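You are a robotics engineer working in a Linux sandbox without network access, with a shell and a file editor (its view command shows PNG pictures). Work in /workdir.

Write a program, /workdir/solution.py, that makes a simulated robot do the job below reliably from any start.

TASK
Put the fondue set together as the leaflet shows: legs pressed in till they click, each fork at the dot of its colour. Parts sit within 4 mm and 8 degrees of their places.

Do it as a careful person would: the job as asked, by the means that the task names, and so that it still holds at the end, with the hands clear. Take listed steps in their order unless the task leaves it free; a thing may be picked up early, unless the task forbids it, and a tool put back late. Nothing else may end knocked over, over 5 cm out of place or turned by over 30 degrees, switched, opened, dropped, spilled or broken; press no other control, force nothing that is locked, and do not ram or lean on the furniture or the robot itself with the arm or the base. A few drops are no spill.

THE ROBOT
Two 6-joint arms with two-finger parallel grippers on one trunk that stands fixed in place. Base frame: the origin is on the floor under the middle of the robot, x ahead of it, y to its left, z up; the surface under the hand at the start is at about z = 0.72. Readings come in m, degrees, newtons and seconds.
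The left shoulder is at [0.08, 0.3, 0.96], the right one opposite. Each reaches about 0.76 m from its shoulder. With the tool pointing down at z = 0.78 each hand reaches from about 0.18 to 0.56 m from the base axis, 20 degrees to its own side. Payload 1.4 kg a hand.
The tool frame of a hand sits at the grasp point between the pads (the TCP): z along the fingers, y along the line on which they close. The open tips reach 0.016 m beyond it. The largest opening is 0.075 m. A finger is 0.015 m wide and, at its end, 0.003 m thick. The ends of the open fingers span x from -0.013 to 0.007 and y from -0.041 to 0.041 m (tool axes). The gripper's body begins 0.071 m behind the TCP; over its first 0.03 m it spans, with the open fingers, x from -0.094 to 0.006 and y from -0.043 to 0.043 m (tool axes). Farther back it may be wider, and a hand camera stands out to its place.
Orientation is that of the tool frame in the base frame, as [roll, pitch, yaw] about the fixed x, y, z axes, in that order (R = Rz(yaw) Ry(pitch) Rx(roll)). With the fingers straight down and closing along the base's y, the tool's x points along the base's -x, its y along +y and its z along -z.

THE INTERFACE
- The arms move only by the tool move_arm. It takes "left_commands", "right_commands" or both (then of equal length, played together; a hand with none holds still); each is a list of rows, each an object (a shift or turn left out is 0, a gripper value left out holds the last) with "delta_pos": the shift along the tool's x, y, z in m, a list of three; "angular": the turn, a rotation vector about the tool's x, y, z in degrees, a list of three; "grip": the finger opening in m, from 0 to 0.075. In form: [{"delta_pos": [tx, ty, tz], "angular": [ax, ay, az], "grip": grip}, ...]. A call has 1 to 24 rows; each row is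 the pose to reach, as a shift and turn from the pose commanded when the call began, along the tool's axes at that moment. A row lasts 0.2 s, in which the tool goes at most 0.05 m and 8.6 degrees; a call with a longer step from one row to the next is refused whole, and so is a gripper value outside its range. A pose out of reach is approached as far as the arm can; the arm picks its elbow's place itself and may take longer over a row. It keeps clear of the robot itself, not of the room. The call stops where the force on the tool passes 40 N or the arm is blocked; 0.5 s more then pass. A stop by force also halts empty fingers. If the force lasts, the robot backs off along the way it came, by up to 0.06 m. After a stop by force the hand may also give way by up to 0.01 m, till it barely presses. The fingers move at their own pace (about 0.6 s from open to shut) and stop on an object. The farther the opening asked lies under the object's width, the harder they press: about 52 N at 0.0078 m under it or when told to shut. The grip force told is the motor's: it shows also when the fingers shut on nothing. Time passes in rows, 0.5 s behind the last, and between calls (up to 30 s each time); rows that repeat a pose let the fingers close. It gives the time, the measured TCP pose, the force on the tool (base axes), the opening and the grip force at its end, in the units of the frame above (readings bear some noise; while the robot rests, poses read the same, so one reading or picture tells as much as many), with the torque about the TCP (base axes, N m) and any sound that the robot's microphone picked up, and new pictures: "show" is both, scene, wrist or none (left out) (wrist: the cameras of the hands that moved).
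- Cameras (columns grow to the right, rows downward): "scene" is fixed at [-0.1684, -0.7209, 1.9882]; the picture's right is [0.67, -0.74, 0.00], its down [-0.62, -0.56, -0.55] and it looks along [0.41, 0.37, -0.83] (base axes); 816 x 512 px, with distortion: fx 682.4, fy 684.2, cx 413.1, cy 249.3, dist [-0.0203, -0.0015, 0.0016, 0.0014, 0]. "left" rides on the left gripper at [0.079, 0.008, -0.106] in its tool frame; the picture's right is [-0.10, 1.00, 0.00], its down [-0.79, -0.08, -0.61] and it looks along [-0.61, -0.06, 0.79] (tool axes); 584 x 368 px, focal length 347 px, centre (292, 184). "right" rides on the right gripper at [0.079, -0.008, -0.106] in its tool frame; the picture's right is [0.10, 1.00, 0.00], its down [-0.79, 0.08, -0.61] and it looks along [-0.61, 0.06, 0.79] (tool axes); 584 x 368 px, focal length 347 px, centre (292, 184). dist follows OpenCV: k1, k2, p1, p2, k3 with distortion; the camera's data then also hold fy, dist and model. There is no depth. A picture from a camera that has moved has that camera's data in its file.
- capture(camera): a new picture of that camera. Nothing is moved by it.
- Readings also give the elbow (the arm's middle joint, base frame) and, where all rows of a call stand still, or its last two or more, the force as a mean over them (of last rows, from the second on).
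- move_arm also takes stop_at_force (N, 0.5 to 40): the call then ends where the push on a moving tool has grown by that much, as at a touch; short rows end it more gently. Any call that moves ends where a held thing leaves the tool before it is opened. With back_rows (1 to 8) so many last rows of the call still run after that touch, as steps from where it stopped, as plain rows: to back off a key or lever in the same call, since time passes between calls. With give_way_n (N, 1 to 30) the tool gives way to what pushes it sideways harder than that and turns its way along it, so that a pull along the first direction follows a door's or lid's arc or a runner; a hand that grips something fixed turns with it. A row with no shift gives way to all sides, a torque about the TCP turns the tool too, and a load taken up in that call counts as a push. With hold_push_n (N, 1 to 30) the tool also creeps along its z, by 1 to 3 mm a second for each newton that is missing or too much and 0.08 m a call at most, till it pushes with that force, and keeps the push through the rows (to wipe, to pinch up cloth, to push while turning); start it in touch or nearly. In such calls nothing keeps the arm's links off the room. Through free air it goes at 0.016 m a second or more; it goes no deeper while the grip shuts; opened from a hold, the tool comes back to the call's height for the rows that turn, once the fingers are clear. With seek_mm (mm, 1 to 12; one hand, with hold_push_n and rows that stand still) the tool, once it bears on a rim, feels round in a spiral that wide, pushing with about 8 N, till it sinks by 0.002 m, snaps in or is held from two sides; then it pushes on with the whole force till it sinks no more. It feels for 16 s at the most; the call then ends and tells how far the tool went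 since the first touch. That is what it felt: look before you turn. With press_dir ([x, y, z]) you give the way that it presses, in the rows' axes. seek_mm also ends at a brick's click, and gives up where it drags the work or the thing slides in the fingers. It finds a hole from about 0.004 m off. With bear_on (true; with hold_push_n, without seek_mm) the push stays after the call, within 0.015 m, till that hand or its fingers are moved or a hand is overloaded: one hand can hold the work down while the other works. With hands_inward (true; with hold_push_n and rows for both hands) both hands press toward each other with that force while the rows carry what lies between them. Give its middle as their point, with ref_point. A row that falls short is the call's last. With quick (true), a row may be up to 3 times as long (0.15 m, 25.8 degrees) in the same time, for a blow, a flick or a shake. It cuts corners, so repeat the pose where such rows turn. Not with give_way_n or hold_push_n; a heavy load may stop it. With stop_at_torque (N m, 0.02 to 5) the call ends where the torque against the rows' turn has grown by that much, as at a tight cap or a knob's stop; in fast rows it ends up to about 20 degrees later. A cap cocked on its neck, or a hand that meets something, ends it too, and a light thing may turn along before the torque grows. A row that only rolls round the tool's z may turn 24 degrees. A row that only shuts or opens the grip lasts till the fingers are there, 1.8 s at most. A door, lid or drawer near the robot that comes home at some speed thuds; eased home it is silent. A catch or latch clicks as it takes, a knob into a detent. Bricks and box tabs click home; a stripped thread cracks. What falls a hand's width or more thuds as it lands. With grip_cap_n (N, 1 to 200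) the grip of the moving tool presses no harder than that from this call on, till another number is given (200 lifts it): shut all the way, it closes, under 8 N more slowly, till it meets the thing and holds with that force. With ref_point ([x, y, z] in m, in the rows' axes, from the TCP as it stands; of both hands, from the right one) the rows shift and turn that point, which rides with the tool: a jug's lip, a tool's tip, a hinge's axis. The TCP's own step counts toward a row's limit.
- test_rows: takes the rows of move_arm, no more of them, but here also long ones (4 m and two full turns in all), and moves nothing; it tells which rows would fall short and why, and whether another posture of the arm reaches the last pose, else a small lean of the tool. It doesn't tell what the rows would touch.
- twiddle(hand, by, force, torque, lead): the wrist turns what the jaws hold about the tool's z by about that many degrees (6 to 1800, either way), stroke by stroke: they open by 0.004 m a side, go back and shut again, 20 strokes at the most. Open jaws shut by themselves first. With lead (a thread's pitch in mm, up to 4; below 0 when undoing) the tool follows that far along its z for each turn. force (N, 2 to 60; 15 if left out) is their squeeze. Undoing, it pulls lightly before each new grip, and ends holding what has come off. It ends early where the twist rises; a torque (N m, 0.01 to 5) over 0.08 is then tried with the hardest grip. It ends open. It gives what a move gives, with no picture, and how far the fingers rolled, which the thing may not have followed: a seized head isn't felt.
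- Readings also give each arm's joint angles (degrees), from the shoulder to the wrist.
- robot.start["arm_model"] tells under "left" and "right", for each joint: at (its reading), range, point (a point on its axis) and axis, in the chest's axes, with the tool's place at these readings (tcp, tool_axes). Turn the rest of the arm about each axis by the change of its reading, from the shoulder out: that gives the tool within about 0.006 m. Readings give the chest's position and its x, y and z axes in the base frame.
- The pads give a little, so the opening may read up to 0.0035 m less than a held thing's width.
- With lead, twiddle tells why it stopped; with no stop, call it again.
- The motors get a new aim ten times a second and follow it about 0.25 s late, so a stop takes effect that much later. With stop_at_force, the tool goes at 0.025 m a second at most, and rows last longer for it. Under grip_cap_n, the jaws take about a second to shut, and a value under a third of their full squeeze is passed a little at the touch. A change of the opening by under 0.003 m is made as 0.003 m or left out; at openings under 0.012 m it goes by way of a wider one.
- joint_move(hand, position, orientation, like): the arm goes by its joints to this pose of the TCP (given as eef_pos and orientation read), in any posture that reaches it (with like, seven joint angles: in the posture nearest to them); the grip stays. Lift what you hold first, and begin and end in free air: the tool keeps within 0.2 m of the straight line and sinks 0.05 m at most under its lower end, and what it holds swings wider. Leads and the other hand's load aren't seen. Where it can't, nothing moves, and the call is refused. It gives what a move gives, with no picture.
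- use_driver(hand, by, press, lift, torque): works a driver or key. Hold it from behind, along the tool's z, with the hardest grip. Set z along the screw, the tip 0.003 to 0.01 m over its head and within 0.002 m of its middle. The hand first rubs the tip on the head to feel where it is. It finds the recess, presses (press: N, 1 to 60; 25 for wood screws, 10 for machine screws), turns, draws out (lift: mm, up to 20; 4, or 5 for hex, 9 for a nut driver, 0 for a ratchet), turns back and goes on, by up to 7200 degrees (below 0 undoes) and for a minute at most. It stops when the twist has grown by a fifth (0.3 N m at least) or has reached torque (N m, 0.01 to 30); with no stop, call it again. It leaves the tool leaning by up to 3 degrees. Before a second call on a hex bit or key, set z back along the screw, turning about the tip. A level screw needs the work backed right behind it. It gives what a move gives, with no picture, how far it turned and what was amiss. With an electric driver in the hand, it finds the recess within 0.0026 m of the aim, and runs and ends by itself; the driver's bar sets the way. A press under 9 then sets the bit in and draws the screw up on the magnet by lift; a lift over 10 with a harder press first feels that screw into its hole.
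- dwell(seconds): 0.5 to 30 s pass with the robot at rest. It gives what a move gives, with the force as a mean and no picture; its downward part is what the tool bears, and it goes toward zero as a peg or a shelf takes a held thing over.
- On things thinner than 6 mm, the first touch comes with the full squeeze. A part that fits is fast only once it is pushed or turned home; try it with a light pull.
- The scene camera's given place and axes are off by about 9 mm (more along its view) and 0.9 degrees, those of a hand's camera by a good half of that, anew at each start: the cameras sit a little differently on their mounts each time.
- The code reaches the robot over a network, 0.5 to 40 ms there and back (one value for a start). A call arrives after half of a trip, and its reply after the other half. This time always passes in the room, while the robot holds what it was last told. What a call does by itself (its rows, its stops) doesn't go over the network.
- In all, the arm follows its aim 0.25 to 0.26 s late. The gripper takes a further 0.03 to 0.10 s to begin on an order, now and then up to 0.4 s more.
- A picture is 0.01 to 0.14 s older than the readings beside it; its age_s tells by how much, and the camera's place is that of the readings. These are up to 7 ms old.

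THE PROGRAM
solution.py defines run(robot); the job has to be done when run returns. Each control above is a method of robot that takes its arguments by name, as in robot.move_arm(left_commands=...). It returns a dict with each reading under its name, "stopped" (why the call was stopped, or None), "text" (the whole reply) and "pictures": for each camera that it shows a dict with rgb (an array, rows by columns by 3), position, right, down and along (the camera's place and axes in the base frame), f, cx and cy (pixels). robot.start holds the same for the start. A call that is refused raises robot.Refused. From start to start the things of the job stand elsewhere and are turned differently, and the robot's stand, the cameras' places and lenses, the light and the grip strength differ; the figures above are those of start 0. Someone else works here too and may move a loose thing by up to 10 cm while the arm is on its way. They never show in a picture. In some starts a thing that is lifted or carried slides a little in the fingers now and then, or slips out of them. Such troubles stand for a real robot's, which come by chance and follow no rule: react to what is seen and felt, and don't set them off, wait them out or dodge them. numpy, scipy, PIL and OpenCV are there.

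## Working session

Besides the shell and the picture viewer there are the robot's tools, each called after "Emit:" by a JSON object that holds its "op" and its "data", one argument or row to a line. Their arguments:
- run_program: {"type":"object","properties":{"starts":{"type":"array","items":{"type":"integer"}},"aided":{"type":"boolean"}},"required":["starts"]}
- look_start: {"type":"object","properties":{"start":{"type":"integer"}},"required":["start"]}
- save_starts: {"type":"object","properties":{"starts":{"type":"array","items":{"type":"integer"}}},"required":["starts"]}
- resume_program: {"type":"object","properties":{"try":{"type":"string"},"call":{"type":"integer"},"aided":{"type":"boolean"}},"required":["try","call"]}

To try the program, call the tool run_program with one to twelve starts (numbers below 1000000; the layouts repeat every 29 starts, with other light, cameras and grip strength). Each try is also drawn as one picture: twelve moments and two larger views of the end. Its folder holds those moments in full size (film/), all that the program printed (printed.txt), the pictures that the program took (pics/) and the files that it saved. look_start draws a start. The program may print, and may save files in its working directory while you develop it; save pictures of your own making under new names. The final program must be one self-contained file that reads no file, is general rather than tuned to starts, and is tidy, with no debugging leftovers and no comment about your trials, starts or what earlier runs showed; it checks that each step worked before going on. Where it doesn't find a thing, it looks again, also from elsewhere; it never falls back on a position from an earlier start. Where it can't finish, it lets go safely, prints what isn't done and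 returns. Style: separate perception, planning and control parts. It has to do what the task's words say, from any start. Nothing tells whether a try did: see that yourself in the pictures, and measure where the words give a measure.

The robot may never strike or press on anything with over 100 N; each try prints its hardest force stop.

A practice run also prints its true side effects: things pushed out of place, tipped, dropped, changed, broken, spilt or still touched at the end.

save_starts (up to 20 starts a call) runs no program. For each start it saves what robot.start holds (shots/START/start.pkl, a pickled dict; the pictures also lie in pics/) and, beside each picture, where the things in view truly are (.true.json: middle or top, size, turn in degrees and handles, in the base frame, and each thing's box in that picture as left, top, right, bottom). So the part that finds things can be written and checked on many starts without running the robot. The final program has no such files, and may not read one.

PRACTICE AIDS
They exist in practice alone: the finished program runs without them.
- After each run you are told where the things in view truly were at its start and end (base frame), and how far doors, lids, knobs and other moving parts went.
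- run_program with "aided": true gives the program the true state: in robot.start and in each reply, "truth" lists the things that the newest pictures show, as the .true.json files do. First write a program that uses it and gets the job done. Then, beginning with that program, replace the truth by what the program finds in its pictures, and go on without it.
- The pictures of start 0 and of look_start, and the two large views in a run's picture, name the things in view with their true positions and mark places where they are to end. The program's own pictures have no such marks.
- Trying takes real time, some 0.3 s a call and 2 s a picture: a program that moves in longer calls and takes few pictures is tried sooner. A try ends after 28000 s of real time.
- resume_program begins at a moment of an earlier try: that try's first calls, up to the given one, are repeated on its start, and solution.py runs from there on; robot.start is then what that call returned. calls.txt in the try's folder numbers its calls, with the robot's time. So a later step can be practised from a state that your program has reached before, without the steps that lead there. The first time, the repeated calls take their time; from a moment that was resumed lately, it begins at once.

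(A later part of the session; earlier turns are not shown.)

```bash
cd /workdir && cat src/d_edges.py src/e_perception.py
```

```text
from a_geometry import *

# =============================================================================
# Perception: fitting shapes to the edges in pictures
# =============================================================================

EDGE_STRENGTH = 0.045     # relative brightness change per pixel at which an edge counts half
SLOPE_UNIT = 1 / 8192
DIRECTIONS = 12


class View(Body):
    """One picture, with the camera's pose and the bodies that may block its sight."""

    def __init__(self, picture, T, screens=(), wood=np.zeros(3)):
        super().__init__(None, T, "camera")
        self.rgb = np.ascontiguousarray(picture["rgb"])
        self.f = picture["f"]
        self.centre = np.array([picture["cx"], picture["cy"]]) - 0.5
        self.size = np.array(self.rgb.shape[1::-1])
        self.screens = list(screens)      # (shape, pose in the camera's frame, margin)
        self.wood = wood                  # the tint that the table has for this camera
        self.kept = {}                    # what has been worked out from the picture, shared with copies

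    def shrunk(self, factor):
        """This view at a lower resolution, in which a rougher guess still meets the edges."""
        if factor not in self.kept:
            rgb = cv2.resize(self.rgb, None, fx=1 / factor, fy=1 / factor, interpolation=cv2.INTER_AREA)
            cx, cy = (self.centre + 0.5) / factor
            self.kept[factor] = View({"rgb": rgb, "f": self.f / factor, "cx": cx, "cy": cy}, self.pose, self.screens)
        self.kept[factor].pose, self.kept[factor].wood = self.pose, self.wood
        return self.kept[factor]

    @property
    def slopes(self):
        """Relative gradients along x and y of the brightness and of two colour contrasts."""
        if "slopes" not in self.kept:
            image = cv2.GaussianBlur(self.rgb.astype(np.float32), (0, 0), 0.7)
            level = cv2.GaussianBlur(image, (0, 0), 3) + 14
            mix = np.array([[1 / 3, 1 / 3, 1 / 3], [0.8, 0, -0.8], [-0.75, 1.5, -0.75]], np.float32)
            self.kept["slopes"] = [cv2.transform(cv2.Sobel(image, -1, *order) / (8 * SLOPE_UNIT * level), mix)
                                   .astype(np.int16) for order in ((1, 0), (0, 1))]
        return self.kept["slopes"]

    @property
    def energy(self):
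        """One map for each edge direction: high near such an edge, about zero in clutter."""
        if "energy" not in self.kept:
            gx, gy = (slope * np.float32(SLOPE_UNIT) for slope in self.slopes)
            xx, xy, yy = (gx * gx).sum(2), (gx * gy).sum(2), (gy * gy).sum(2)
            total = xx + yy + 1e-12
            strength = total / (total + EDGE_STRENGTH ** 2)
            maps = []
            for angle in np.pi * np.arange(DIRECTIONS) / DIRECTIONS:
                c, s = np.float32(np.cos(angle)), np.float32(np.sin(angle))
                part = ((c * c * xx + 2 * c * s * xy + s * s * yy) / total) ** 2
                maps.append(cv2.GaussianBlur(part * part * strength, (0, 0), 1.3))
            maps = np.array(maps)
            self.kept["energy"] = np.pad(np.round(120 * (maps - maps.mean(0))).astype(np.int8), ((0, 0), (1, 1), (1, 1)))
        return self.kept["energy"]

    def project(self, points):
        """Pixels and depths of points in the world."""
        p = (np.asarray(points) - self.pose[:3, 3]) @ self.pose[:3, :3]
        depth = np.maximum(p[..., 2], 1e-3)
        return self.centre + self.f * p[..., :2] / depth[..., None], depth

    def inside(self, pixels, border=3):
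        return np.all((pixels > border) & (pixels < self.size - 1 - border), axis=-1)

    def sees(self, points, bodies=()):
        """Which world points are in the picture, and hidden neither by a hand nor by the bodies."""
        pixels, depth = self.project(points)
        seen = self.inside(pixels) & (depth > 0.02)
        blockers = [(Body(shape, self.pose @ T), margin) for shape, T, margin in self.screens]
        rays = unit(points - self.place)
        for body, margin in blockers + [(body, -0.3 * MM) for body in bodies]:
            middle, radius = body.middle - self.place, body.shape.radius + 2 * MM
            near = seen & (rays @ middle > (np.sqrt(middle @ middle - radius ** 2) if norm(middle) > radius else -np.inf))
            if near.any():
                back = inverse(body.pose)
                seen[near] = ~body.shape.hides(apply(back, self.place), apply(back, points[near]), margin)
        return seen

    def tints(self, points):
        """How much redder than blue, greener than purple and brighter than the table these points look."""
        columns, rows = np.clip(np.round(self.project(points)[0]).astype(int), 0, self.size - 1).T
        red, green, blue = np.log(self.rgb[rows, columns].T + 4.0)
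        return np.c_[red - blue, green - (red + blue) / 2, (red + green + blue) / 3] - self.wood


def sample(image, pixels):
    return cv2.remap(image, pixels.astype(np.float32), None, cv2.INTER_LINEAR, borderMode=cv2.BORDER_REPLICATE)


class Trace:
    """The edge points of one body that one view should show."""

    def __init__(self, view, body, others=(), keep=None):
        self.view, self.body = view, body
        points, tangents, spacing = body.shape.outline(apply(inverse(body.pose), view.pose[:3, 3]))
        seen = np.ones(len(points), bool) if keep is None else keep(points)
        seen[seen] = view.sees(apply(body.pose, points[seen]), [body, *(b for b in others if b is not body)])
        self.points, self.tangents, self.spacing = points[seen], tangents[seen], spacing[seen]
        pixels, _, share = self.project()
        cells = np.unique((pixels // 4) @ (1, 1000), return_inverse=True)[1]
        self.spacing = self.spacing / np.maximum(np.bincount(cells, share)[cells] / 1.9, 1)     # edges that coincide count once

    def __len__(self):
        return len(self.points)

    def project(self):
        """Pixels, normals in the picture, and each point's share of the edge (1 for 3 pixels)."""
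        world = apply(self.body.pose, self.points)
        pixels = self.view.project(world)[0]
        along = self.view.project(world + self.tangents @ self.body.pose[:3, :3].T * 1e-4)[0] - pixels
        share = np.minimum(norm(along, axis=1) * self.spacing / 3e-4, 1.5)
        along = unit(along)
        return pixels, np.c_[-along[:, 1], along[:, 0]], share * self.view.inside(pixels)

    def match(self, reach):
        """For each point: how far off along its normal an edge lies, and how well that is supported."""
        pixels, normals, share = self.project()
        stride = 0.5 if reach < 2.5 else 1.0
        steps = np.arange(-np.ceil(2.5 * reach + 1), np.ceil(2.5 * reach + 1) + 0.1, stride)
        line = pixels[:, None] + steps[:, None] * normals[:, None]
        across, change = np.c_[normals[:, 1], -normals[:, 0]][:, None], 0
        gx, gy = self.view.slopes
        for k in (-1.2, 0, 1.2):
            at = line + k * across
            change = change + sample(gx, at) * normals[:, None, :1] + sample(gy, at) * normals[:, None, 1:]
        size = norm(change, axis=2) * (SLOPE_UNIT / 3)
        before, here, after = size[:, :-2], size[:, 1:-1], size[:, 2:]
        bend = np.minimum(before - 2 * here + after, -1e-9)
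        offsets = steps[1:-1] + stride * np.clip(0.5 * (before - after) / bend, -1, 1)
        strength = (here > before) * (here >= after) * here ** 2 / (here ** 2 + EDGE_STRENGTH ** 2)
        belief = strength * np.exp(-0.5 * (offsets / reach) ** 2)
        odds = belief ** 2
        offset = (odds * offsets).sum(1) / (odds.sum(1) + 1e-12)
        return offset, belief.max(1), normals, share

    def support(self, reach=1.0):
        """The length of edge that is found and that is expected, across each of six directions."""
        if not len(self):
            return np.zeros((2, 6))
        _, belief, normals, share = self.match(reach)
        across = share[:, None] * (normals @ heading(np.arange(0, 180, 30.0))[:, :2].T) ** 2
        return np.array([belief @ across, across.sum(0)])

    def scan(self, shifts, most=120):
        """The edge energy that the body would collect after each of these shifts in the world."""
        _, normals, share = self.project()
        pick = slice(None, None, max(1, len(self) // most))
        bins = np.round(np.arctan2(normals[pick, 1], normals[pick, 0]) / np.pi * DIRECTIONS).astype(int) % DIRECTIONS
        view = self.view
        points = ((apply(self.body.pose, self.points[pick]) - view.pose[:3, 3]) @ view.pose[:3, :3]).astype(np.float32)
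        x, y, z = (points[:, k] + (shifts @ view.pose[:3, k]).astype(np.float32)[:, None] for k in range(3))
        scale = np.float32(view.f) / np.maximum(z, np.float32(0.01))
        u, v = (np.clip(w * scale + np.float32(c + 1.5), 0, n + 1).astype(np.int32)
                for w, c, n in zip((x, y), view.centre, view.size))
        return view.energy[bins, v, u] @ share[pick].astype(np.float32) * (share.sum() / (120 * share[pick].sum() + 1e-9))

    def equations(self, reach):
        """Weighted offsets and how they change with a step of the body and of the camera."""
        offset, belief, normals, share = self.match(reach)
        view, world = self.view, apply(self.body.pose, self.points)
        p = (world - view.pose[:3, 3]) @ view.pose[:3, :3]
        local = np.c_[normals, -(normals * p[:, :2]).sum(1) / p[:, 2]] * (view.f / p[:, 2:])
        g = local @ view.pose[:3, :3].T
        weight = np.sqrt(share * belief) / (0.6 + 0.7 * reach)
        of_body = np.c_[g, np.cross(world - self.body.pose[:3, 3], g)]
        of_camera = -np.c_[g, np.cross(world - view.pose[:3, 3], g)]
        return offset * weight, of_body * weight[:, None], of_camera * weight[:, None]


def spread(shift, angle):
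    """Weights of a prior that allows this shift (mm) and turn (degrees), each one number or three."""
    return np.diag(1 / np.r_[np.broadcast_to(shift, 3) * MM, np.radians(np.broadcast_to(angle, 3))])


def fit(pairs, priors, others=(), reaches=(4, 2.5, 1.5, 1, 1)):
    """Moves the bodies and cameras that have a prior till the edges of (view, body) pairs match.

    priors maps each of them to (expected pose, weights). Returns each one's covariance.
    """
    slot = {body: slice(6 * i, 6 * i + 6) for i, body in enumerate(priors)}
    for n, reach in enumerate(reaches):
        if n in (0, len(reaches) // 2):
            traces = [t for t in (Trace(*pair[:2], others, *pair[2:]) for pair in pairs) if len(t)]
        for _ in range(2):
            H, b = np.zeros((6 * len(slot),) * 2), np.zeros(6 * len(slot))
            for body, (expected, weights) in priors.items():
                H[slot[body], slot[body]] += weights.T @ weights
                b[slot[body]] += weights.T @ weights @ step_between(body.pose, expected)
            for trace in traces:
                offset, *slopes = trace.equations(reach)
                parts = [(slot[k], J) for k, J in zip((trace.body, trace.view), slopes) if k in slot]
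                for i, J in parts:
                    b[i] += J.T @ offset
                    for j, K in parts:
                        H[i, j] += J.T @ K
            step = np.linalg.solve(H, b)
            for body, i in slot.items():
                body.pose = nudged(body.pose, step[i])
    covariance = np.linalg.inv(H)
    return {body: covariance[i, i] for body, i in slot.items()}
from c_models import *
from d_edges import *

# =============================================================================
# Perception: finding the camera's seat, the base and the parts
# =============================================================================

LIKELY, SURE = 0.5, 0.6      # shares of a body's edges that have to show


def find_mount(side, picture, gap):
    """Where a hand's camera truly sits, from the outline of the fingers in its picture."""
    view, hand = View(picture, np.eye(4)), Body(finger_outline(gap), inverse(CAMERA_MOUNT[side]))
    expected, shifts = hand.pose, lattice(0.013, (0.0012, 0.001, 0.0012), hand.pose[:3, :3])
    hand.pose = shifted(hand.pose, shifts[Trace(view, hand).scan(shifts).argmax()])
    fit([(view, hand)], {hand: (expected, spread(5, 0.35))}, reaches=(2, 1.5, 1, 1))
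    return inverse(hand.pose)


def support(views, body, others=()):
    """The share of a body's edges that the views show, in their weakest direction, and the edges' length."""
    found, length = np.array([Trace(view, body, others).support() for view in views]).transpose(1, 0, 2)
    mean = found.sum() / (length.sum() + 1e-9)
    weakest = ((found + 5 * mean) / (length + 5)).min(1)
    return float(weakest @ length.sum(1) / (length.sum() + 1e-9)), float(length.sum() / 3)


def orient(view, bodies, reach, others=()):
    """Finds the camera's pose, within a reach, from bodies that stand still. Returns its covariance, or None."""
    expected, others = view.pose, [*bodies, *others]
    bodies = [body for body in bodies if view.inside(view.project(body.skin[::5])[0]).any()]
    step, swing = (0.002, round(reach / 0.014) * 2) if reach > 0.01 else (0.001, 0)
    rolls, shifts = range(-swing, swing + 1, 2), lattice((reach, reach, min(reach, 0.012)), (step, step, 3 * step), expected[:3, :3])
    best = -np.inf, expected
    for roll in rolls:
        view.pose = expected @ pose(rot_z(roll))
        traces = [trace for trace in (Trace(view.shrunk(2), body, others) for body in bodies) if len(trace) > 10]
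        if traces:
            scores = sum(trace.scan(shifts) for trace in traces) * (1 - 0.15 * (norm(shifts, axis=1) / shifts.max()) ** 2)
            best = max(best, (scores.max(), shifted(view.pose, -shifts[scores.argmax()])), key=lambda b: b[0])
    view.pose = best[1]
    covariance = fit([(view, body) for body in bodies], {view: (expected, spread(reach / 3 / MM, reach / 0.01))},
                     others, (5, 4, 3, 2, 1.5, 1) if reach > 0.01 else (3, 2, 1.5, 1))
    shares, lengths = np.reshape([support([view], body, others) for body in bodies], (-1, 2)).T
    if lengths.sum() > 60 and shares @ lengths > 0.45 * lengths.sum():
        return covariance[view]
    view.pose = expected
    return None


def track(views, part, others, reach, angle):
    """Fits a part that lies within this reach and angle of where it is thought to be. Returns its support."""
    expected = part.pose
    part.pose = likeliest([view.shrunk(2) for view in views], part, [expected], lattice(reach, max(reach / 7, MM)), others)
    fit([(view, part) for view in views], {part: (expected, spread(0.6 * reach / MM, angle))}, others)
    share, length = support(views, part, others)
    return share * min(1.0, length / 40)


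def guesses(views, shape, centre, reach, yaws, count):
    """The likeliest places of a large upright body near a point, from shrunk views."""
    small, shifts, found = [view.shrunk(3) for view in views], lattice((0.04, 0.04, 0), 0.005), []
    for tile, yaw in product(lattice((*reach, 0), 0.08), yaws):
        body = Body(shape, pose(rot_z(yaw), centre + tile))
        traces = [trace for trace in (Trace(view, body) for view in small) if len(trace) > 20]
        if traces:
            scores = sum(trace.scan(shifts, 200) for trace in traces)
            found.append((scores.max(), shifted(body.pose, shifts[scores.argmax()])))
    best = []
    for _, T in sorted(found, key=lambda f: -f[0]):
        if len(best) < count and all(distance > 0.03 or angle > 12 for distance, angle in (apart(T, B) for B in best)):
            best.append(T)
    return best


def find_base(view):
    """The base, as one picture of a camera that is not yet calibrated shows it, or None."""
    expected, best = view.pose, (0, None)
    for T in guesses([view], BASE, np.array([0.43, -0.06, MAT]), (0.09, 0.17), range(0, 360, 6), 5):
        base = Body(BASE, T, "base")
        if orient(view, [base], 0.04) is not None:
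            share, length = support([view], base)
            T = expected @ inverse(view.pose) @ T
            if share > 0.62 and length > 250 and share * length > best[0]:
                best = share * length, Body(BASE, pose(rot_z(yaw_of(T)), (*T[:2, 3], MAT)), "base")
        view.pose = expected
    return best[1]


def table_tint(views, base):
    """The tint of the bare table round the base."""
    points = lattice((0.25, 0.42, 0), 0.012) + (0.52, base.place[1], MAT)
    tints = np.vstack([view.shrunk(2).tints(points[view.sees(points, [base])]) for view in views])
    return np.median(tints[tints[:, 2] > np.median(tints[:, 2]) - 0.7], axis=0)


def colours(tints):
    """Which of these tints count as each colour."""
    warm, green, light = tints.T
    return {"blue": warm < -0.8, "grey": (warm > -0.8) & (warm < -0.27), "black": light < -0.8,
            "green": (green > 0.07 + 0.25 * np.maximum(warm, 0)) & (warm < 0.65),
            "brass": (warm > 0.35) & (green > 0.12), "orange": (warm > 0.2) & (green < 0.01)}


def has_its_colours(views, part, others):
    inner = part.middle + 0.93 * (part.skin - part.middle)
    tints = np.vstack([view.tints(inner[view.sees(inner, others)]) for view in views])
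    found = colours(tints)
    return len(tints) > 20 and all(found[name].mean() >= share for name, share in part.kind.colours.items())


def best_views(views, body, others, count):
    """The views that show the most of a body, the nearer ones counting more."""
    points = body.skin[::max(1, len(body.shape.skin) // 25)]
    worth = np.array([view.sees(points, others).mean() ** 2 / norm(view.place - body.middle) for view in views])
    return [views[k] for k in np.argsort(-worth)[:count] if worth[k] > 0.15 * worth.max()]


def fit_loosely(views, body, prior, others):
    """Fits a body to views whose poses are each a little off. Returns its support, and the views as moved."""
    views = [copy(view) for view in views]
    fit([(view, body) for view in views],
        {body: (body.pose, prior), **{view: (view.pose, spread(1.5, 0.25)) for view in views}}, others)
    share, length = support(views, body, others)
    return share * min(1.0, length / 60), views


def likeliest(views, body, poses, shifts, others):
    """The best of these poses of a body, each after the best of the shifts."""
    best = -np.inf, body.pose
    for T in poses:
        traces = [trace for trace in (Trace(view, body.at(T), others) for view in views) if len(trace) > 5]
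        if traces:
            scores = sum(trace.scan(shifts, 60) for trace in traces) / np.sqrt(sum(t.project()[2].sum() for t in traces) + 20)
            if scores.max() > best[0]:
                best = scores.max(), shifted(T, shifts[scores.argmax()])
    return best[1]


def find_fixture(views, scene, shape, T, reach, swing):
    """The pose of a large upright body that stands within this reach and swing of a pose, or None."""
    body, others, best = Body(shape, T), scene.things(), (0.4, None)
    views = best_views(views, body, others, 8)
    for body.pose in guesses(views, shape, body.place, reach, yaw_of(T) + np.arange(-swing, swing + 1, 3), 3):
        share = fit_loosely(best_views(views, body, others, 6), body, spread(5, (0.3, 0.3, 3)), others)[0]
        best = max(best, (share, pose(rot_z(yaw_of(body.pose)), (*body.place[:2], T[2, 3]))), key=lambda b: b[0])
    return best[1]


def find_fixtures(views, scene):
    """Adds to the scene the rack with its forks, the holders with their legs and the leaflet, if the views show them."""
    rack = find_fixture(views, scene, FULL_RACK, pose(p=(0.39, -0.54, MAT)), (0.09, 0.09), 9)
    holders = None if rack is None else find_fixture(views, scene, FULL_HOLDERS, rack @ pose(p=HOLDERS_AT), (0, 0), 3)
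    if holders is not None:
        scene.rack = Body(RACK_SHAPE, rack, "rack")
        scene.holders = [Body(HOLDER, holders @ T, "holder") for T in HOLDERS_IN_ROW]
        scene.parts += [Part(KINDS["fork"], rack @ T, -FORK_TIP * MM) for T in FORKS_IN_RACK]
        scene.parts += [Part(KINDS["leg"], holder.pose, HOLDER.bounds[1, 2]) for holder in scene.holders]
        leaflet = find_fixture(views, scene, LEAFLET, rack @ pose(p=(0.32, 0.16, TABLE - MAT)), (0.09, 0.09), 18)
        scene.leaflet = None if leaflet is None else Body(LEAFLET, leaflet, "leaflet")


class ColourMap:
    """For each cell of the table, the share of the views that see each colour at a height above it."""

    CELL = 0.005

    def __init__(self, views, scene, height):
        xs, ys = np.arange(0.13, 0.86, self.CELL), np.arange(-0.74, 0.46, self.CELL)
        self.cells = np.stack(np.meshgrid(xs, ys, [0.0], indexing="ij"), -1)[:, :, 0]
        points = self.cells.reshape(-1, 3)
        points[:, 2] = scene.ground(points)
        on_board, points, total = points[:, 2] > MAT + MM, points + UP * height, np.zeros(len(points))
        free = TABLE_TOP.distance(apply(inverse(scene.rack.pose), points)) < 0.008
        if scene.leaflet:
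            free &= LEAFLET.distance(apply(inverse(scene.leaflet.pose), points)) > 0.01
        shares = {name: np.zeros(len(points)) for name in colours(np.zeros((0, 3)))}
        for view in views:
            seen = free & view.sees(points, scene.things())
            weight = (0.3 / norm(points[seen] - view.place, axis=1)) ** 2
            total[seen] += weight
            for name, found in colours(view.shrunk(2).tints(points[seen])).items():
                shares[name][seen] += weight * found
        shares["orange"][on_board] = 0
        self.shares = {name: (share / (total + 0.1)).reshape(len(xs), -1) for name, share in shares.items()}
        self.known = (total / (total + 0.1)).reshape(len(xs), -1)

    def spots(self, kind, attitudes):
        """Places where a patch of a kind's size and colours stands out, the clearest first."""
        share = sum(self.shares[name] for name in kind.colours)
        half = int(kind.shape.radius / self.CELL) + 4
        under = lattice((half * self.CELL, half * self.CELL, 0), self.CELL) - UP * 0.3
        scores = np.zeros_like(share)
        for R in attitudes:
            back = inverse(pose(R, -R @ kind.shape.bounds.mean(0)))
            patch = kind.shape.hides(apply(back, UP * 50), apply(back, under)).reshape(2 * half + 1, -1).astype(np.float32)
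            around = cv2.dilate(patch, np.ones((7, 7))) - cv2.dilate(patch, np.ones((3, 3)))
            inside, outside, known = (cv2.filter2D(image, -1, mask / mask.sum())
                                      for image, mask in ((share, patch), (share, around), (self.known, around)))
            scores = np.maximum(scores, inside - outside / (known + 0.02))
        peaks = (scores >= cv2.dilate(scores, np.ones((half | 1, half | 1)))) & (scores > 0.09)
        return self.cells[peaks][np.argsort(-scores[peaks])]


def attitudes(kind, fallen):
    """Groups of the ways in which a part may stand, or lie once it has fallen over."""
    if fallen:
        return [[rot_z(yaw) @ rot_y(90) for yaw in range(0, 360, 15)], [rot_y(180)]]
    if len(kind.turns) < len(ROUND):
        return [list(rot_z(np.arange(0, 360 / len(kind.turns), 10)))]
    return [[np.eye(3)], [turn(heading(yaw) * tilt) for tilt in (14, 27) for yaw in range(0, 360, 60)]]


def recognise(views, scene, kind, spot, ways):
    """The support for a part of this kind at a spot, lying in one of these ways, and that part."""
    poses = []
    for R in ways:
        points = (kind.shape.skin - kind.shape.bounds.mean(0)) @ R.T
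        poses.append(pose(R, spot - R @ kind.shape.bounds.mean(0) - UP * points[:, 2].min()))
    part, others = Part(kind, poses[0]), scene.things()
    chosen, reach = best_views(views, part, others, 5), 0.013 + 0.17 * kind.shape.radius
    if not chosen:
        return 0.0, part
    part.pose = likeliest([view.shrunk(2) for view in chosen[:4]], part, poses,
                          lattice((reach, reach, 0.005), (0.003, 0.003, 0.005)), others)
    share, moved = fit_loosely(chosen, part, spread(5, 12), others)
    if kind.name == "pot" and share > 0.4:
        part.pose = likeliest([view.shrunk(2) for view in best_views(views, part, others, 10)], Body(HANDLE, part.pose),
                              part.pose @ pose(rot_z(np.arange(0, 360, 4))), lattice(0, 1), others)
        share, moved = fit_loosely(chosen, part, spread(5, 12), others)
    hover = (part.skin[:, 2] - scene.ground(part.skin)).min()
    clash = min(body.shape.distance(apply(inverse(body.pose), part.skin)).min() for body in others)
    is_sound = abs(hover) < 0.012 and clash > -0.006 and has_its_colours(moved, part, others)
    part.pose = raised(part.pose, -hover)
    return share * is_sound, part


def find_parts(views, scene, fallen=False):
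    """Adds to the scene the missing parts that the views show."""
    maps = {}
    for name in ("pot", "guard", "ring", "cover", "tin", "cup", "burner", "snuffer", "leg", "fork"):
        kind = KINDS[name]
        if kind not in scene.missing() or (name in ("leg", "fork") and not fallen):
            continue
        groups, wanted, found = attitudes(kind, fallen), kind.count - len(scene.named(name)), []
        height = 0.04 if name == "pot" else 0.012
        maps[height] = maps.get(height) or ColourMap(views, scene, height)
        spots = [spot for spot in maps[height].spots(kind, groups[0])
                 if all(norm((spot - part.middle)[:2]) > 0.02 and
                        part.shape.distance(apply(inverse(part.pose), [spot + UP * 0.012]))[0] > 0.01 for part in scene.parts)]
        for spot in spots[:wanted + 7]:
            best = 0.0, None
            for ways in groups:
                if sum(share > SURE for share, _ in found) < wanted and best[0] < SURE:
                    best = max(best, recognise(views, scene, kind, spot, ways), key=lambda b: b[0])
            if best[0] > LIKELY and all(norm(best[1].middle - rival.middle) > 0.02 for _, rival in found):
                found.append(best)
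        scene.parts += [part for _, part in sorted(found, key=lambda f: -f[0])[:wanted]]


def reconcile(views, scene):
    """Moves the views, and the things round the base, till they all agree. Returns the views' covariances."""
    things, expected = scene.things(), {view: view.pose for view in views}
    views = [view for view in views if orient(view, things, 0.016) is not None]
    fixed = [part for part in scene.parts if part.stuck] + scene.holders + [scene.rack]
    rack, holders = Body(FULL_RACK, scene.rack.pose), Body(FULL_HOLDERS, scene.holders[1].pose)
    bodies = [rack, holders, *(body for body in things if body not in fixed)]
    priors = {body: (body.pose, spread(8, 3) if isinstance(body, Part) else spread((8, 8, 0.3), (0.2, 0.2, 3)))
              for body in bodies if body is not scene.base}
    covariances = fit(list(product(views, bodies)), {**priors, **{view: (expected[view], spread(6, 1.5)) for view in views}},
                      bodies, (4, 3, 2, 1.5, 1))
    on_rack, on_holders = rack.pose @ inverse(scene.rack.pose), holders.pose @ inverse(scene.holders[1].pose)
    for body in fixed:
        body.pose = (on_rack if body.name in ("rack", "fork") else on_holders) @ body.pose
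    return {view: covariances[view] for view in views}
```

```bash
cd /workdir && cat src/f_planning.py src/g_control.py src/h_eyes.py solution.py
```

```text
from c_models import *

# =============================================================================
# Planning: grips, paths and viewpoints that are in reach and touch nothing
# =============================================================================

SLACK = 2.5               # degrees that every joint keeps from its ends
FAR = 0.03                # clearances beyond this count as equal


def with_radius(points):
    return np.c_[points, np.zeros(len(points))]


class Room:
    """What an arm has to keep clear of."""

    def __init__(self, bodies, floor=TABLE):
        self.bodies, self.floor = [*bodies, TRUNK], floor
        self.backs = [inverse(body.pose) for body in self.bodies]
        corners = np.array([apply(body.pose, list(product(*body.shape.bounds.T))) for body in self.bodies])
        self.low, self.high = corners.min(1) - FAR, corners.max(1) + FAR

    def gaps(self, balls):
        """How far each ball (x, y, z, radius) is from everything."""
        points, radii = balls[..., :3].reshape(-1, 3), balls[..., 3].ravel()
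        gaps = np.minimum(points[:, 2] - radii - self.floor, FAR)
        low, high = points - radii[:, None], points + radii[:, None]
        for k in np.flatnonzero(((self.low < high.max(0)) & (self.high > low.min(0))).all(1)):
            near = np.flatnonzero(((self.low[k] < high) & (self.high[k] > low)).all(1))
            if len(near):
                found = self.bodies[k].shape.distance(apply(self.backs[k], points[near])) - radii[near]
                gaps[near] = np.minimum(gaps[near], found)
        return gaps.reshape(balls.shape[:-1])

    def clearance(self, side, tools, gap, load=None):
        """The least gap of hand, arm and load (points in the tool's frame) at each pose of the tool."""
        local = hand_balls(gap)
        if load is not None:
            local = np.vstack([local, with_radius(load)])
        hand = np.concatenate([apply(tools, local[:, :3]), np.tile(local[:, 3:], (len(tools), 1, 1))], -1)
        return self.gaps(np.concatenate([hand, arm_balls(side, solve(side, tools)[0])], 1)).min(1)


def posture_cost(q, slack):
    """How much a posture is disliked: near the joints' ends or the full stretch, or with a twisted wrist."""
    return 1.5 * np.exp(-slack / 7) + 0.3 * ((q[..., 4] - 90) / 40) ** 2 + 0.3 * (q[..., 5] / 80) ** 2


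def crowding(clearance, wanted):
    return 2 * max(0.0, 1 - clearance / wanted) ** 2


@dataclass
class Stop:
    """A hand at a part, taking it or leaving it."""
    cost: float
    tool: np.ndarray      # the tool's pose with the part at rest
    gap: float            # the opening with which the fingers pass the part
    away: np.ndarray      # the shift of the empty hand to where it is clear of the part
    lift: np.ndarray      # the shift of the full hand to where the part is free


class Station:
    """Finds how one hand can best work at a part that rests at a pose, for each of its grips."""

    def __init__(self, arm, kind, rest, bodies, stuck=0.0, opening=(0.02, 0.011)):
        self.arm, self.kind, self.rest, self.stuck, self.opening = arm, kind, rest, stuck, opening
        self.room, self.crowded = Room(bodies), Room([*bodies, Body(kind.shape, rest)])
        self.tools = (rest @ pose(rot_z(kind.turns))) @ np.array([grip.tool for grip in kind.grips])[:, None]
        centre = pose(attitude(bearing(rest[:3, 3] - SHOULDER[arm.side]), 30), rest[:3, 3])
        error = step_between(centre, arm.reading_for(centre))
        read = pose(turn(np.degrees(error[3:])) @ self.tools[..., :3, :3], self.tools[..., :3, 3] + error[:3])
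        q, slack = solve(arm.side, read)
        self.costs = np.where(slack > SLACK - 2, posture_cost(q, np.maximum(slack, 0)), np.inf)
        self.bounds = self.costs.min(1)
        self.found = {}

    def best(self, index):
        """The cheapest Stop with this grip, or None."""
        if index not in self.found:
            best = None
            for k in np.argsort(self.costs[index]):
                if self.costs[index, k] >= (best.cost if best else np.inf):
                    break
                stop = self.check(self.kind.grips[index], self.tools[index, k], self.costs[index, k])
                if stop and (not best or stop.cost < best.cost):
                    best = stop
            self.found[index] = best
        return self.found[index]

    def check(self, grip, tool, cost):
        side = self.arm.side
        gaps = [min(grip.width + extra, OPEN) for extra in self.opening]
        if self.room.clearance(side, tool[None], gaps[-1])[0] < MM or not self.arm.reaches(tool):
            return None
        inward = -heading(bearing(tool[:3, 3] - SHOULDER[side]))
        load = apply(inverse(grip.tool), self.kind.shape.skin)
        if self.stuck:
            lifts = [self.rest[:3, 2] * (self.stuck + 0.008)]
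        else:
            lifts = [UP * 0.025 + inward * back for back in (0, 0.015, -0.02, 0.035)]
        lift, lift_cost = self.way_out(tool, lifts, lambda tools: min(
            self.room.clearance(side, tools, grip.width).min(), 2 * self.room.gaps(with_radius(apply(tools[-1], load))).min()))
        if lift is None:
            return None
        top = apply(self.rest, self.kind.shape.skin)[:, 2].max() - tool[2, 3] + 0.028
        ways = [unit(way) for way in (UP * 0.4 - tool[:3, 2], UP, -tool[:3, 2], UP + inward)]
        aways = [way * min(top / max(way[2], 0.1), 0.055 if way[2] < 0.95 else top) for way in ways]
        best = None
        for n, gap in enumerate(gaps):
            away, away_cost = self.way_out(tool, aways, lambda tools: min(
                self.room.clearance(side, tools, gap).min(), 3 * self.crowded.clearance(side, tools, gap).min()))
            if away is not None and (not best or cost + lift_cost + away_cost + 0.3 * n < best.cost):
                best = Stop(cost + lift_cost + away_cost + 0.3 * n, tool, gap, away, lift)
                if away_cost < 0.3:
                    break
        return best

    def way_out(self, tool, shifts, clearance_of):
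        """The best of these shifts of the tool, and its cost."""
        best = None, np.inf
        for n, shift in enumerate(shifts):
            if 0.15 * n < best[1] and self.arm.reaches(shifted(tool, shift)):
                clearance = clearance_of(shifted(tool, np.linspace(0, 1, 3 + int(norm(shift) / 0.02))[:, None] * shift))
                if clearance > MM and 0.15 * n + crowding(clearance, 0.006) < best[1]:
                    best = shift, 0.15 * n + crowding(clearance, 0.006)
        return best


@dataclass
class Transfer:
    """One hand takes a part and sets it down elsewhere."""
    cost: float
    side: str
    grip: Grip
    take: Stop
    leave: Stop
    rest: np.ndarray      # where the part is to come to rest


def best_transfer(sources, targets, limit=np.inf):
    """The cheapest Transfer under the limit between Stations, which are given for each hand."""
    options = sorted((source.kind.grips[k].cost + source.bounds[k] + target.bounds[k], n, k)
                     for n, (source, target) in enumerate(zip(sources, targets))
                     for k in range(len(source.bounds)))
    best = None
    for bound, n, k in options:
        if bound >= (best.cost if best else limit):
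            break
        take = sources[n].best(k)
        leave = take and targets[n].best(k)
        if leave:
            grip = sources[n].kind.grips[k]
            cost = grip.cost + take.cost + leave.cost
            if cost < (best.cost if best else limit):
                best = Transfer(cost, sources[n].arm.side, grip, take, leave, targets[n].rest)
    return best


def detours(side, start, goal):
    """Joint angles through which a way from one pose to another might lead."""
    poses = []
    middle = forward(side, (solve(side, start)[0] + solve(side, goal)[0]) / 2)[0]
    for T in (start, goal, middle):
        inward = -heading(bearing(T[:3, 3] - SHOULDER[side]))
        poses += [shifted(T, UP * up + inward * back) for up in (0.025, 0.06, 0.11, 0.17) for back in (0, 0.04, 0.11)]
        poses += [shifted(T, UP * up - inward * 0.05) for up in (0.04, 0.11, 0.17)]
        poses += [shifted(T, -T[:3, 2] * back) for back in (0.04, 0.09)]
        poses += [pose(attitude(bearing(-inward), 30), SHOULDER[side] - inward * out + UP * 0.07) for out in (0.33, 0.45)]
    q, slack = solve(side, np.array(poses))
    return q[slack > SLACK]


def route(arm, goal, room, gap, load=None, cruise=0.81):
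    """The joint angles at the corners of a clear way to a pose of the tool, or None.

    Away from its ends the way keeps the tool above the cruising height.
    """
    side, ends = arm.side, np.array([arm.reading, arm.reading_for(goal)])
    q = np.vstack([solve(side, ends)[0], detours(side, *ends)])
    nodes = forward(side, q)[0]
    errors = np.array([step_between(T, arm.truth_for(T)) for T in nodes])
    at_ends = room.clearance(side, np.array([arm.tool, goal]), gap, load)
    own = Room([], -np.inf)
    own_at_ends = min(own.clearance(side, ends, gap).min() - MM, 0.004)
    lengths = norm(nodes[:, None, :3, 3] - nodes[:, :3, 3], axis=2) + 0.0015 * np.abs(q[:, None] - q).max(2)

    def is_clear(a, b, margin):
        share = np.linspace(0, 1, 3 + int(lengths[a, b] / 0.018))[:, None]
        read = forward(side, q[a] + (q[b] - q[a]) * share)[0]
        error = errors[a] + (errors[b] - errors[a]) * share
        tools = pose(Rotation.from_rotvec(error[:, 3:]).as_matrix() @ read[:, :3, :3], read[:, :3, 3] + error[:, :3])
        offsets = read[:, None, :3, 3] - ends[:, :3, 3]
        lowest = ends[:, 2, 3] + errors[:2, 2] + 0.6 * norm(offsets[..., :2], axis=2) - 0.008
        needed = np.minimum(at_ends * 0.7, at_ends - MM) + 0.2 * norm(offsets, axis=2) * margin / 0.02
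        return ((tools[:, 2, 3] >= np.minimum(lowest.min(1), cruise)).all()
                and (room.clearance(side, tools, gap, load) >= np.minimum(needed.min(1), margin)).all()
                and (own.clearance(side, read, gap) >= own_at_ends).all())

    for margin in (0.02, 0.011, 0.005):
        costs, passed = lengths + 0.05, set()
        for _ in range(250):
            before = dijkstra(costs, indices=1, return_predecessors=True)[1]
            if before[0] < 0:
                break
            way = [0]
            while way[-1] != 1:
                way.append(before[way[-1]])
            for a, b in zip(way, way[1:]):
                if (a, b) not in passed and not is_clear(a, b, margin):
                    costs[a, b] = costs[b, a] = 0
                    break
                passed.add((a, b))
            else:
                return q[way]
    return None


SIGHT = unit(np.array([-0.42, 0, 0.907]))     # the middle of what the fingers leave free, in the tool's axes


def viewpoints(arm, target, room, distance, direction, lowest=0.0, screens=()):
    """Poses from which the hand's camera sees a point, the nearest to this distance and direction first."""
    side = arm.side
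    out = bearing(target - SHOULDER[side])
    swing, tilt, far = np.array(list(product(range(-70, 71, 10), range(-30, 61, 10), (0.85, 1, 1.2, 1.45, 1.8)))).T
    R = attitude(out + swing, tilt)
    cameras = target - R @ SIGHT * (distance * far)[:, None]
    tools = pose(R, cameras - R @ arm.mount[:3, 3])
    q, slack = solve(side, tools)
    costs = posture_cost(q, np.maximum(slack, 0)) + 12 * np.log(far) ** 2 + 12 * (1 - R @ SIGHT @ unit(direction))
    for k in np.argsort(costs):
        if (slack[k] > SLACK + 3 and tools[k, 2, 3] > lowest and room.clearance(side, tools[k:k + 1], OPEN)[0] > 0.02
                and not any(body.shape.hides(*apply(inverse(body.pose), [cameras[k]]), apply(inverse(body.pose), [target]))[0]
                            for body in screens) and arm.reaches(tools[k])):
            yield tools[k]


def looking(azimuth, slant):
    """The direction of a look that slants from straight down toward the azimuth."""
    return heading(azimuth) * np.sin(np.radians(slant)) - UP * np.cos(np.radians(slant))
from f_planning import *

# =============================================================================
# Control: moving the arms by what their readings tell
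# =============================================================================


class Trouble(Exception):
    """A step went wrong; the job looks at how things stand and tries again."""


class Link:
    """The robot and the last thing that it told."""

    def __init__(self, robot):
        self.robot, self.reply = robot, robot.start


class Arm:
    """One arm. Its methods take true poses of the tool and turn them into commands."""

    def __init__(self, link, side):
        self.link, self.side = link, side
        self.calibration = Calibration(side)
        self.bias = np.zeros(6)           # what the last picture showed the calibration to be off by here
        self.command = self.reading
        self.own = Room([], -np.inf)
        self.wood = np.zeros(3)           # the tint that the table has for this hand's camera
        self.part = self.held = None      # what the fingers hold, and its pose in the tool's frame

    def told(self, name):
        return self.link.reply[f"{self.side}_{name}"]

    @property
    def reading(self):
        return pose(Rotation.from_euler("xyz", self.told("orientation"), degrees=True).as_matrix(), self.told("eef_pos"))

    @property
    def tool(self):
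        return self.truth_for(self.reading)

    @property
    def gap(self):
        return self.told("finger_gap")

    @property
    def force(self):
        return np.array(self.told("force"))

    @property
    def mount(self):
        return self.calibration.mount

    def body(self, margin=0.0):
        return arm_body(self.side, self.reading, self.tool, self.gap, margin)

    def truth_for(self, reading):
        return nudged(self.calibration.truth(reading), self.bias)

    def reading_for(self, tool):
        return self.calibration.reading(nudged(tool, -self.bias))

    def reaches(self, tool):
        reading = self.reading_for(tool)
        return solve(self.side, reading)[1] > SLACK and (
            reading[0, 3] > 0.33 or self.own.clearance(self.side, reading[None], 0.05)[0] > 0.002)

    def hold(self, part):
        """Notes that a part, or none, rides with the tool from now on."""
        self.part, self.held = part, part and inverse(self.tool) @ part.pose

    def set_bias(self, bias):
        self.bias = bias
        if self.part:
            self.part.pose = self.tool @ self.held

    def play(self, commands, grip=None, **options):
        """Sends commanded poses, one a row. Returns why the arm stopped short, or None."""
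        for first in range(0, len(commands), 24):
            steps = [inverse(self.command) @ T for T in commands[first:first + 24]]
            rows = [{"delta_pos": step[:3, 3].tolist(), "angular": turn_of(step[:3, :3]).tolist()} for step in steps]
            if grip is not None:
                rows = [dict(row, grip=float(np.clip(grip, 0, OPEN))) for row in rows]
            reply = self.link.reply = self.link.robot.move_arm(**{f"{self.side}_commands": rows}, **options)
            self.command = self.command @ steps[-1]
            self.set_bias(self.bias)
            stopped = reply["stopped"] or ("out of reach" if "out of reach" in reply["text"] else None)
            if stopped:
                self.command = self.reading
                return stopped
        return None

    def slide(self, tool, pace=0.012, grip=None, **options):
        """Moves straight to a pose nearby, so many metres a row, allowing for how the tool trails its command."""
        goal = nudged(self.command, step_between(self.reading, self.reading_for(tool)))
        distance, angle = apart(self.command, goal)
        shares = eased(max(distance / pace, angle / 4))
        return self.play([between(self.command, goal, share) for share in shares], grip, **options)

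    def settle(self, tool, tolerance=0.7 * MM, lever=(0, 0, 0), tries=5):
        """Corrects the command till a point that rides with the tool is where this pose puts it."""
        for _ in range(tries):
            miss = (apply(tool, lever) - apply(self.tool, lever)) * (1, 1, 0.5)
            if norm(miss) < tolerance and apart(tool, self.tool)[1] < 0.8:
                return
            if self.slide(between(self.tool, tool, 0.85)):
                return

    def follow(self, tool, stretch=0.03, **options):
        """Moves straight to a pose, getting back on the line after each stretch."""
        start = self.tool
        count = 1 + int(apart(start, tool)[0] / stretch)
        for n in range(count):
            stopped = self.slide(between(start, tool, (n + 1) / count), **options)
            if stopped:
                raise Trouble(f"the {self.side} hand was stopped: {stopped}")

    def press(self, direction, force, rows=3, **options):
        """Creeps along a direction till the tool pushes with this force. Returns what the robot told of it."""
        lag = step_between(self.reading, self.command)
        self.play([self.command] * rows, hold_push_n=force, press_dir=(direction @ self.tool[:3, :3]).tolist(), **options)
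        return self.link.reply["text"]

    def travel(self, corners, pace=0.035):
        """Moves by the joints through these corners."""
        lag = step_between(self.reading, self.command)
        for n, (a, b) in enumerate(zip(corners, corners[1:])):
            path = forward(self.side, np.linspace(a, b, 25))[0]
            rows = max(max(distance / pace, angle / (pace * 190)) for distance, angle in map(apart, path, path[1:])) * 24
            shares = eased(rows)
            path = forward(self.side, a + (b - a) * shares[:, None])[0]
            stopped = self.play([nudged(T, lag * (1 - share) * (n == 0)) for T, share in zip(path, shares)])
            if stopped:
                raise Trouble(f"the {self.side} arm stopped on its way: {stopped}")

    def grip(self, gap, **options):
        return self.play([self.command], gap, **options)


def eased(rows):
    """Shares of a way, one a row, for a move that takes so many rows at full speed and starts and ends gently."""
    count = int(np.ceil(rows + (2.0 if rows > 1 else 0.0 if rows > 0 else 1.0)))
    speeds = np.minimum(np.minimum(np.arange(count), np.arange(count)[::-1]) + 1, 3)
    return np.cumsum(speeds) / speeds.sum()
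from e_perception import *
from g_control import *

# =============================================================================
# Control: going places and looking at things
# =============================================================================

TALL, SMALL = 0.945, 0.785        # heights that nothing on the table, and no loose part but the pot, reaches
SWEEPS = [[("left", 0.33, 0.43, 0, 15, 0.36), ("left", 0.5, 0.42, 0, 30, 0.36), ("left", 0.7, 0.38, 0, 45, 0.36),
           ("left", 0.7, 0.18, 0, 45, 0.36), ("left", 0.68, 0, 0, 50, 0.36), ("right", 0.68, -0.02, 0, 42, 0.36),
           ("right", 0.66, -0.24, 0, 40, 0.36), ("right", 0.5, -0.44, 0, 30, 0.36), ("right", 0.33, -0.48, 0, 20, 0.36)],
          [("right", 0.3, -0.53, -20, 15, 0.3), ("right", 0.45, -0.53, 10, 25, 0.3), ("right", 0.21, -0.3, -50, 15, 0.25),
           ("right", 0.21, -0.05, 20, 25, 0.25), ("right", 0.66, -0.1, 0, 30, 0.27), ("left", 0.7, 0.05, 0, 40, 0.27),
           ("left", 0.21, 0.15, -20, 25, 0.25), ("left", 0.22, 0.3, -50, 15, 0.25)]]


class Explorer:
    """Moves the arms round what is known of the table, and keeps that knowledge fresh."""

    def __init__(self, robot):
        self.robot, self.link, self.scene = robot, Link(robot), Scene()
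        self.arms = {side: Arm(self.link, side) for side in SIDES}

    def room(self, arm):
        """What an arm has to keep clear of; while things are missing, it keeps above them."""
        missing = self.scene.missing()
        floor = TALL if not self.scene.rack else 0.82 if KINDS["pot"] in missing else SMALL if missing else TABLE
        return Room([*self.scene.obstacles(arm.part), self.arms[other(arm.side)].body(0.02)], floor)

    def go(self, arm, tool):
        """Brings the tool to a pose by a clear way."""
        load = arm.part and apply(arm.held, arm.part.shape.skin)
        cruise = 0.775 + arm.tool[2, 3] - arm.part.skin[:, 2].min() if arm.part else 0.81
        corners = route(arm, tool, self.room(arm), arm.gap, load, cruise)
        if corners is None:
            raise Trouble(f"no clear way for the {arm.side} arm")
        if apart(arm.tool, tool)[0] > 0.08:
            arm.set_bias(np.zeros(6))
        arm.travel(corners, 0.025 if arm.part else 0.035)

    def rest(self, arm):
        """Takes an arm up and out to its own side."""
        out = -30 * SIGN[arm.side]
        tool = pose(attitude(out, 20), SHOULDER[arm.side] + heading(out) * 0.3 + UP * 0.07)
        if apart(arm.tool, tool)[0] > 0.03:
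            self.go(arm, tool)

    def snap(self, arm, picture=None):
        """A view from a hand's camera, placed by the calibrated readings."""
        picture = picture or self.robot.capture(camera=arm.side)["pictures"][arm.side]
        camera, neighbour = arm.tool @ arm.mount, self.arms[other(arm.side)].body()
        return View(picture, camera, [(hand_solid(arm.gap), inverse(arm.mount), 1.2 * MM), (TRUNK.shape, inverse(camera), 0),
                                      (neighbour.shape, inverse(camera) @ neighbour.pose, 2 * MM)], arm.wood)

    def aim(self, arm, target, distance, direction, *without):
        """Points a hand's camera at a spot. Returns whether it could."""
        for tool, _ in zip(viewpoints(arm, target, self.room(arm), distance, direction,
                                      screens=self.scene.things(*without) if self.scene.rack else ()), range(3)):
            try:
                self.go(arm, tool)
                return True
            except Trouble:
                continue
        return False

    def sight_base(self, arm, view):
        """Adds to an arm's calibration from a view of the base."""
        covariance = orient(view, [self.scene.base], 0.04)
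        if covariance is not None:
            arm.calibration.note(arm.reading, view.pose, covariance)
            learn([a.calibration for a in self.arms.values()], self.scene.base)

    def calibrate(self):
        """Finds the base, and from views of it the errors of both arms. Returns the views."""
        left, right = self.arms["left"], self.arms["right"]
        for arm in (left, right):
            arm.calibration.mount = find_mount(arm.side, self.robot.start["pictures"][arm.side], arm.gap)
        views = [(arm, arm.reading, self.snap(arm, self.robot.start["pictures"][arm.side])) for arm in (left, right)]
        view = views[-1][2]
        for y, swing in ((-0.1, 0), (0.0, 20), (-0.2, -20), (0.1, 0), (-0.1, 30), (None, None)):
            self.scene.base = find_base(view)
            if self.scene.base or y is None:
                break
            self.aim(right, np.array([0.43, y, MAT]), 0.42, looking(25 + swing, 35))
            view = self.snap(right)
        if not self.scene.base:
            raise Trouble("the base is not to be seen")
        self.sight_base(right, view)
        for arm in (right, left):
            self.rest(self.arms[other(arm.side)])
            wishes = [(0, 0, 0, 35), (20, 0, 40, 45), (20, 0, -40, 45), (60, 0, 0, 65), (-50, 70, -15, 15),
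                      (-50, -70, 20, 25), (40, 60, 20, 55), (40, -60, -20, 55), (0, 0, 15, 25), (0, 0, -15, 50)]
            for x, y, swing, slant in wishes:
                target = apply(self.scene.base.pose, np.array([x, y, BOARD]) * MM)
                out = bearing(target - SHOULDER[arm.side])
                if len(arm.calibration.sightings) < 7 and self.aim(arm, target, 0.34, looking(out + swing, slant)):
                    views.append((arm, arm.reading, self.snap(arm)))
                    self.sight_base(arm, views[-1][2])
            if len(arm.calibration.sightings) < 4:
                raise Trouble(f"the {arm.side} camera does not make out the base")
        for arm in (left, right):
            arm.wood = table_tint([view for owner, _, view in views if owner is arm], self.scene.base)
        for arm, reading, view in views:
            view.pose, view.wood = arm.truth_for(reading) @ arm.mount, arm.wood
        return [view for _, _, view in views]

    def sweep(self, spots):
        """Views of spots on the table: rows of the side that looks, x, y from the base, swing, slant and distance."""
        views = []
        for side, x, y, swing, slant, distance in spots:
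            arm, target = self.arms[side], np.array([x, self.scene.base.place[1] + y, MAT])
            self.rest(self.arms[other(side)])
            if self.aim(arm, target, distance, looking(bearing(target - SHOULDER[side]) + swing, slant)):
                views.append(self.snap(arm))
        return views

    def survey(self):
        """Finds everything, looking into more corners as long as something is missing."""
        views = self.calibrate()
        for spots in SWEEPS:
            views += self.sweep(spots)
            if not self.scene.rack:
                find_fixtures(views, self.scene)
            if self.scene.rack:
                find_parts(views, self.scene)
            if not self.scene.missing():
                break
        return views
import os;os.environ['OMP_NUM_THREADS']='1';os.environ['OPENBLAS_NUM_THREADS']='1'
import sys,pickle,time;sys.path.insert(0,'/workdir/src')
from h_eyes import *
cv2.setNumThreads(1)
def run(robot):
    t=time.time();e=Explorer(robot);V=e.survey()
    for v in V: v.kept={}
    pickle.dump((V,e.scene.base.pose,{s:a.calibration for s,a in e.arms.items()}),open('survey.pkl','wb'));pickle.dump(e.scene,open('scene.pkl','wb'))
    print(len(V),[k.name for k in e.scene.missing()],[len(a.calibration.sightings) for a in e.arms.values()],round(time.time()-t),round(time.process_time()))
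```

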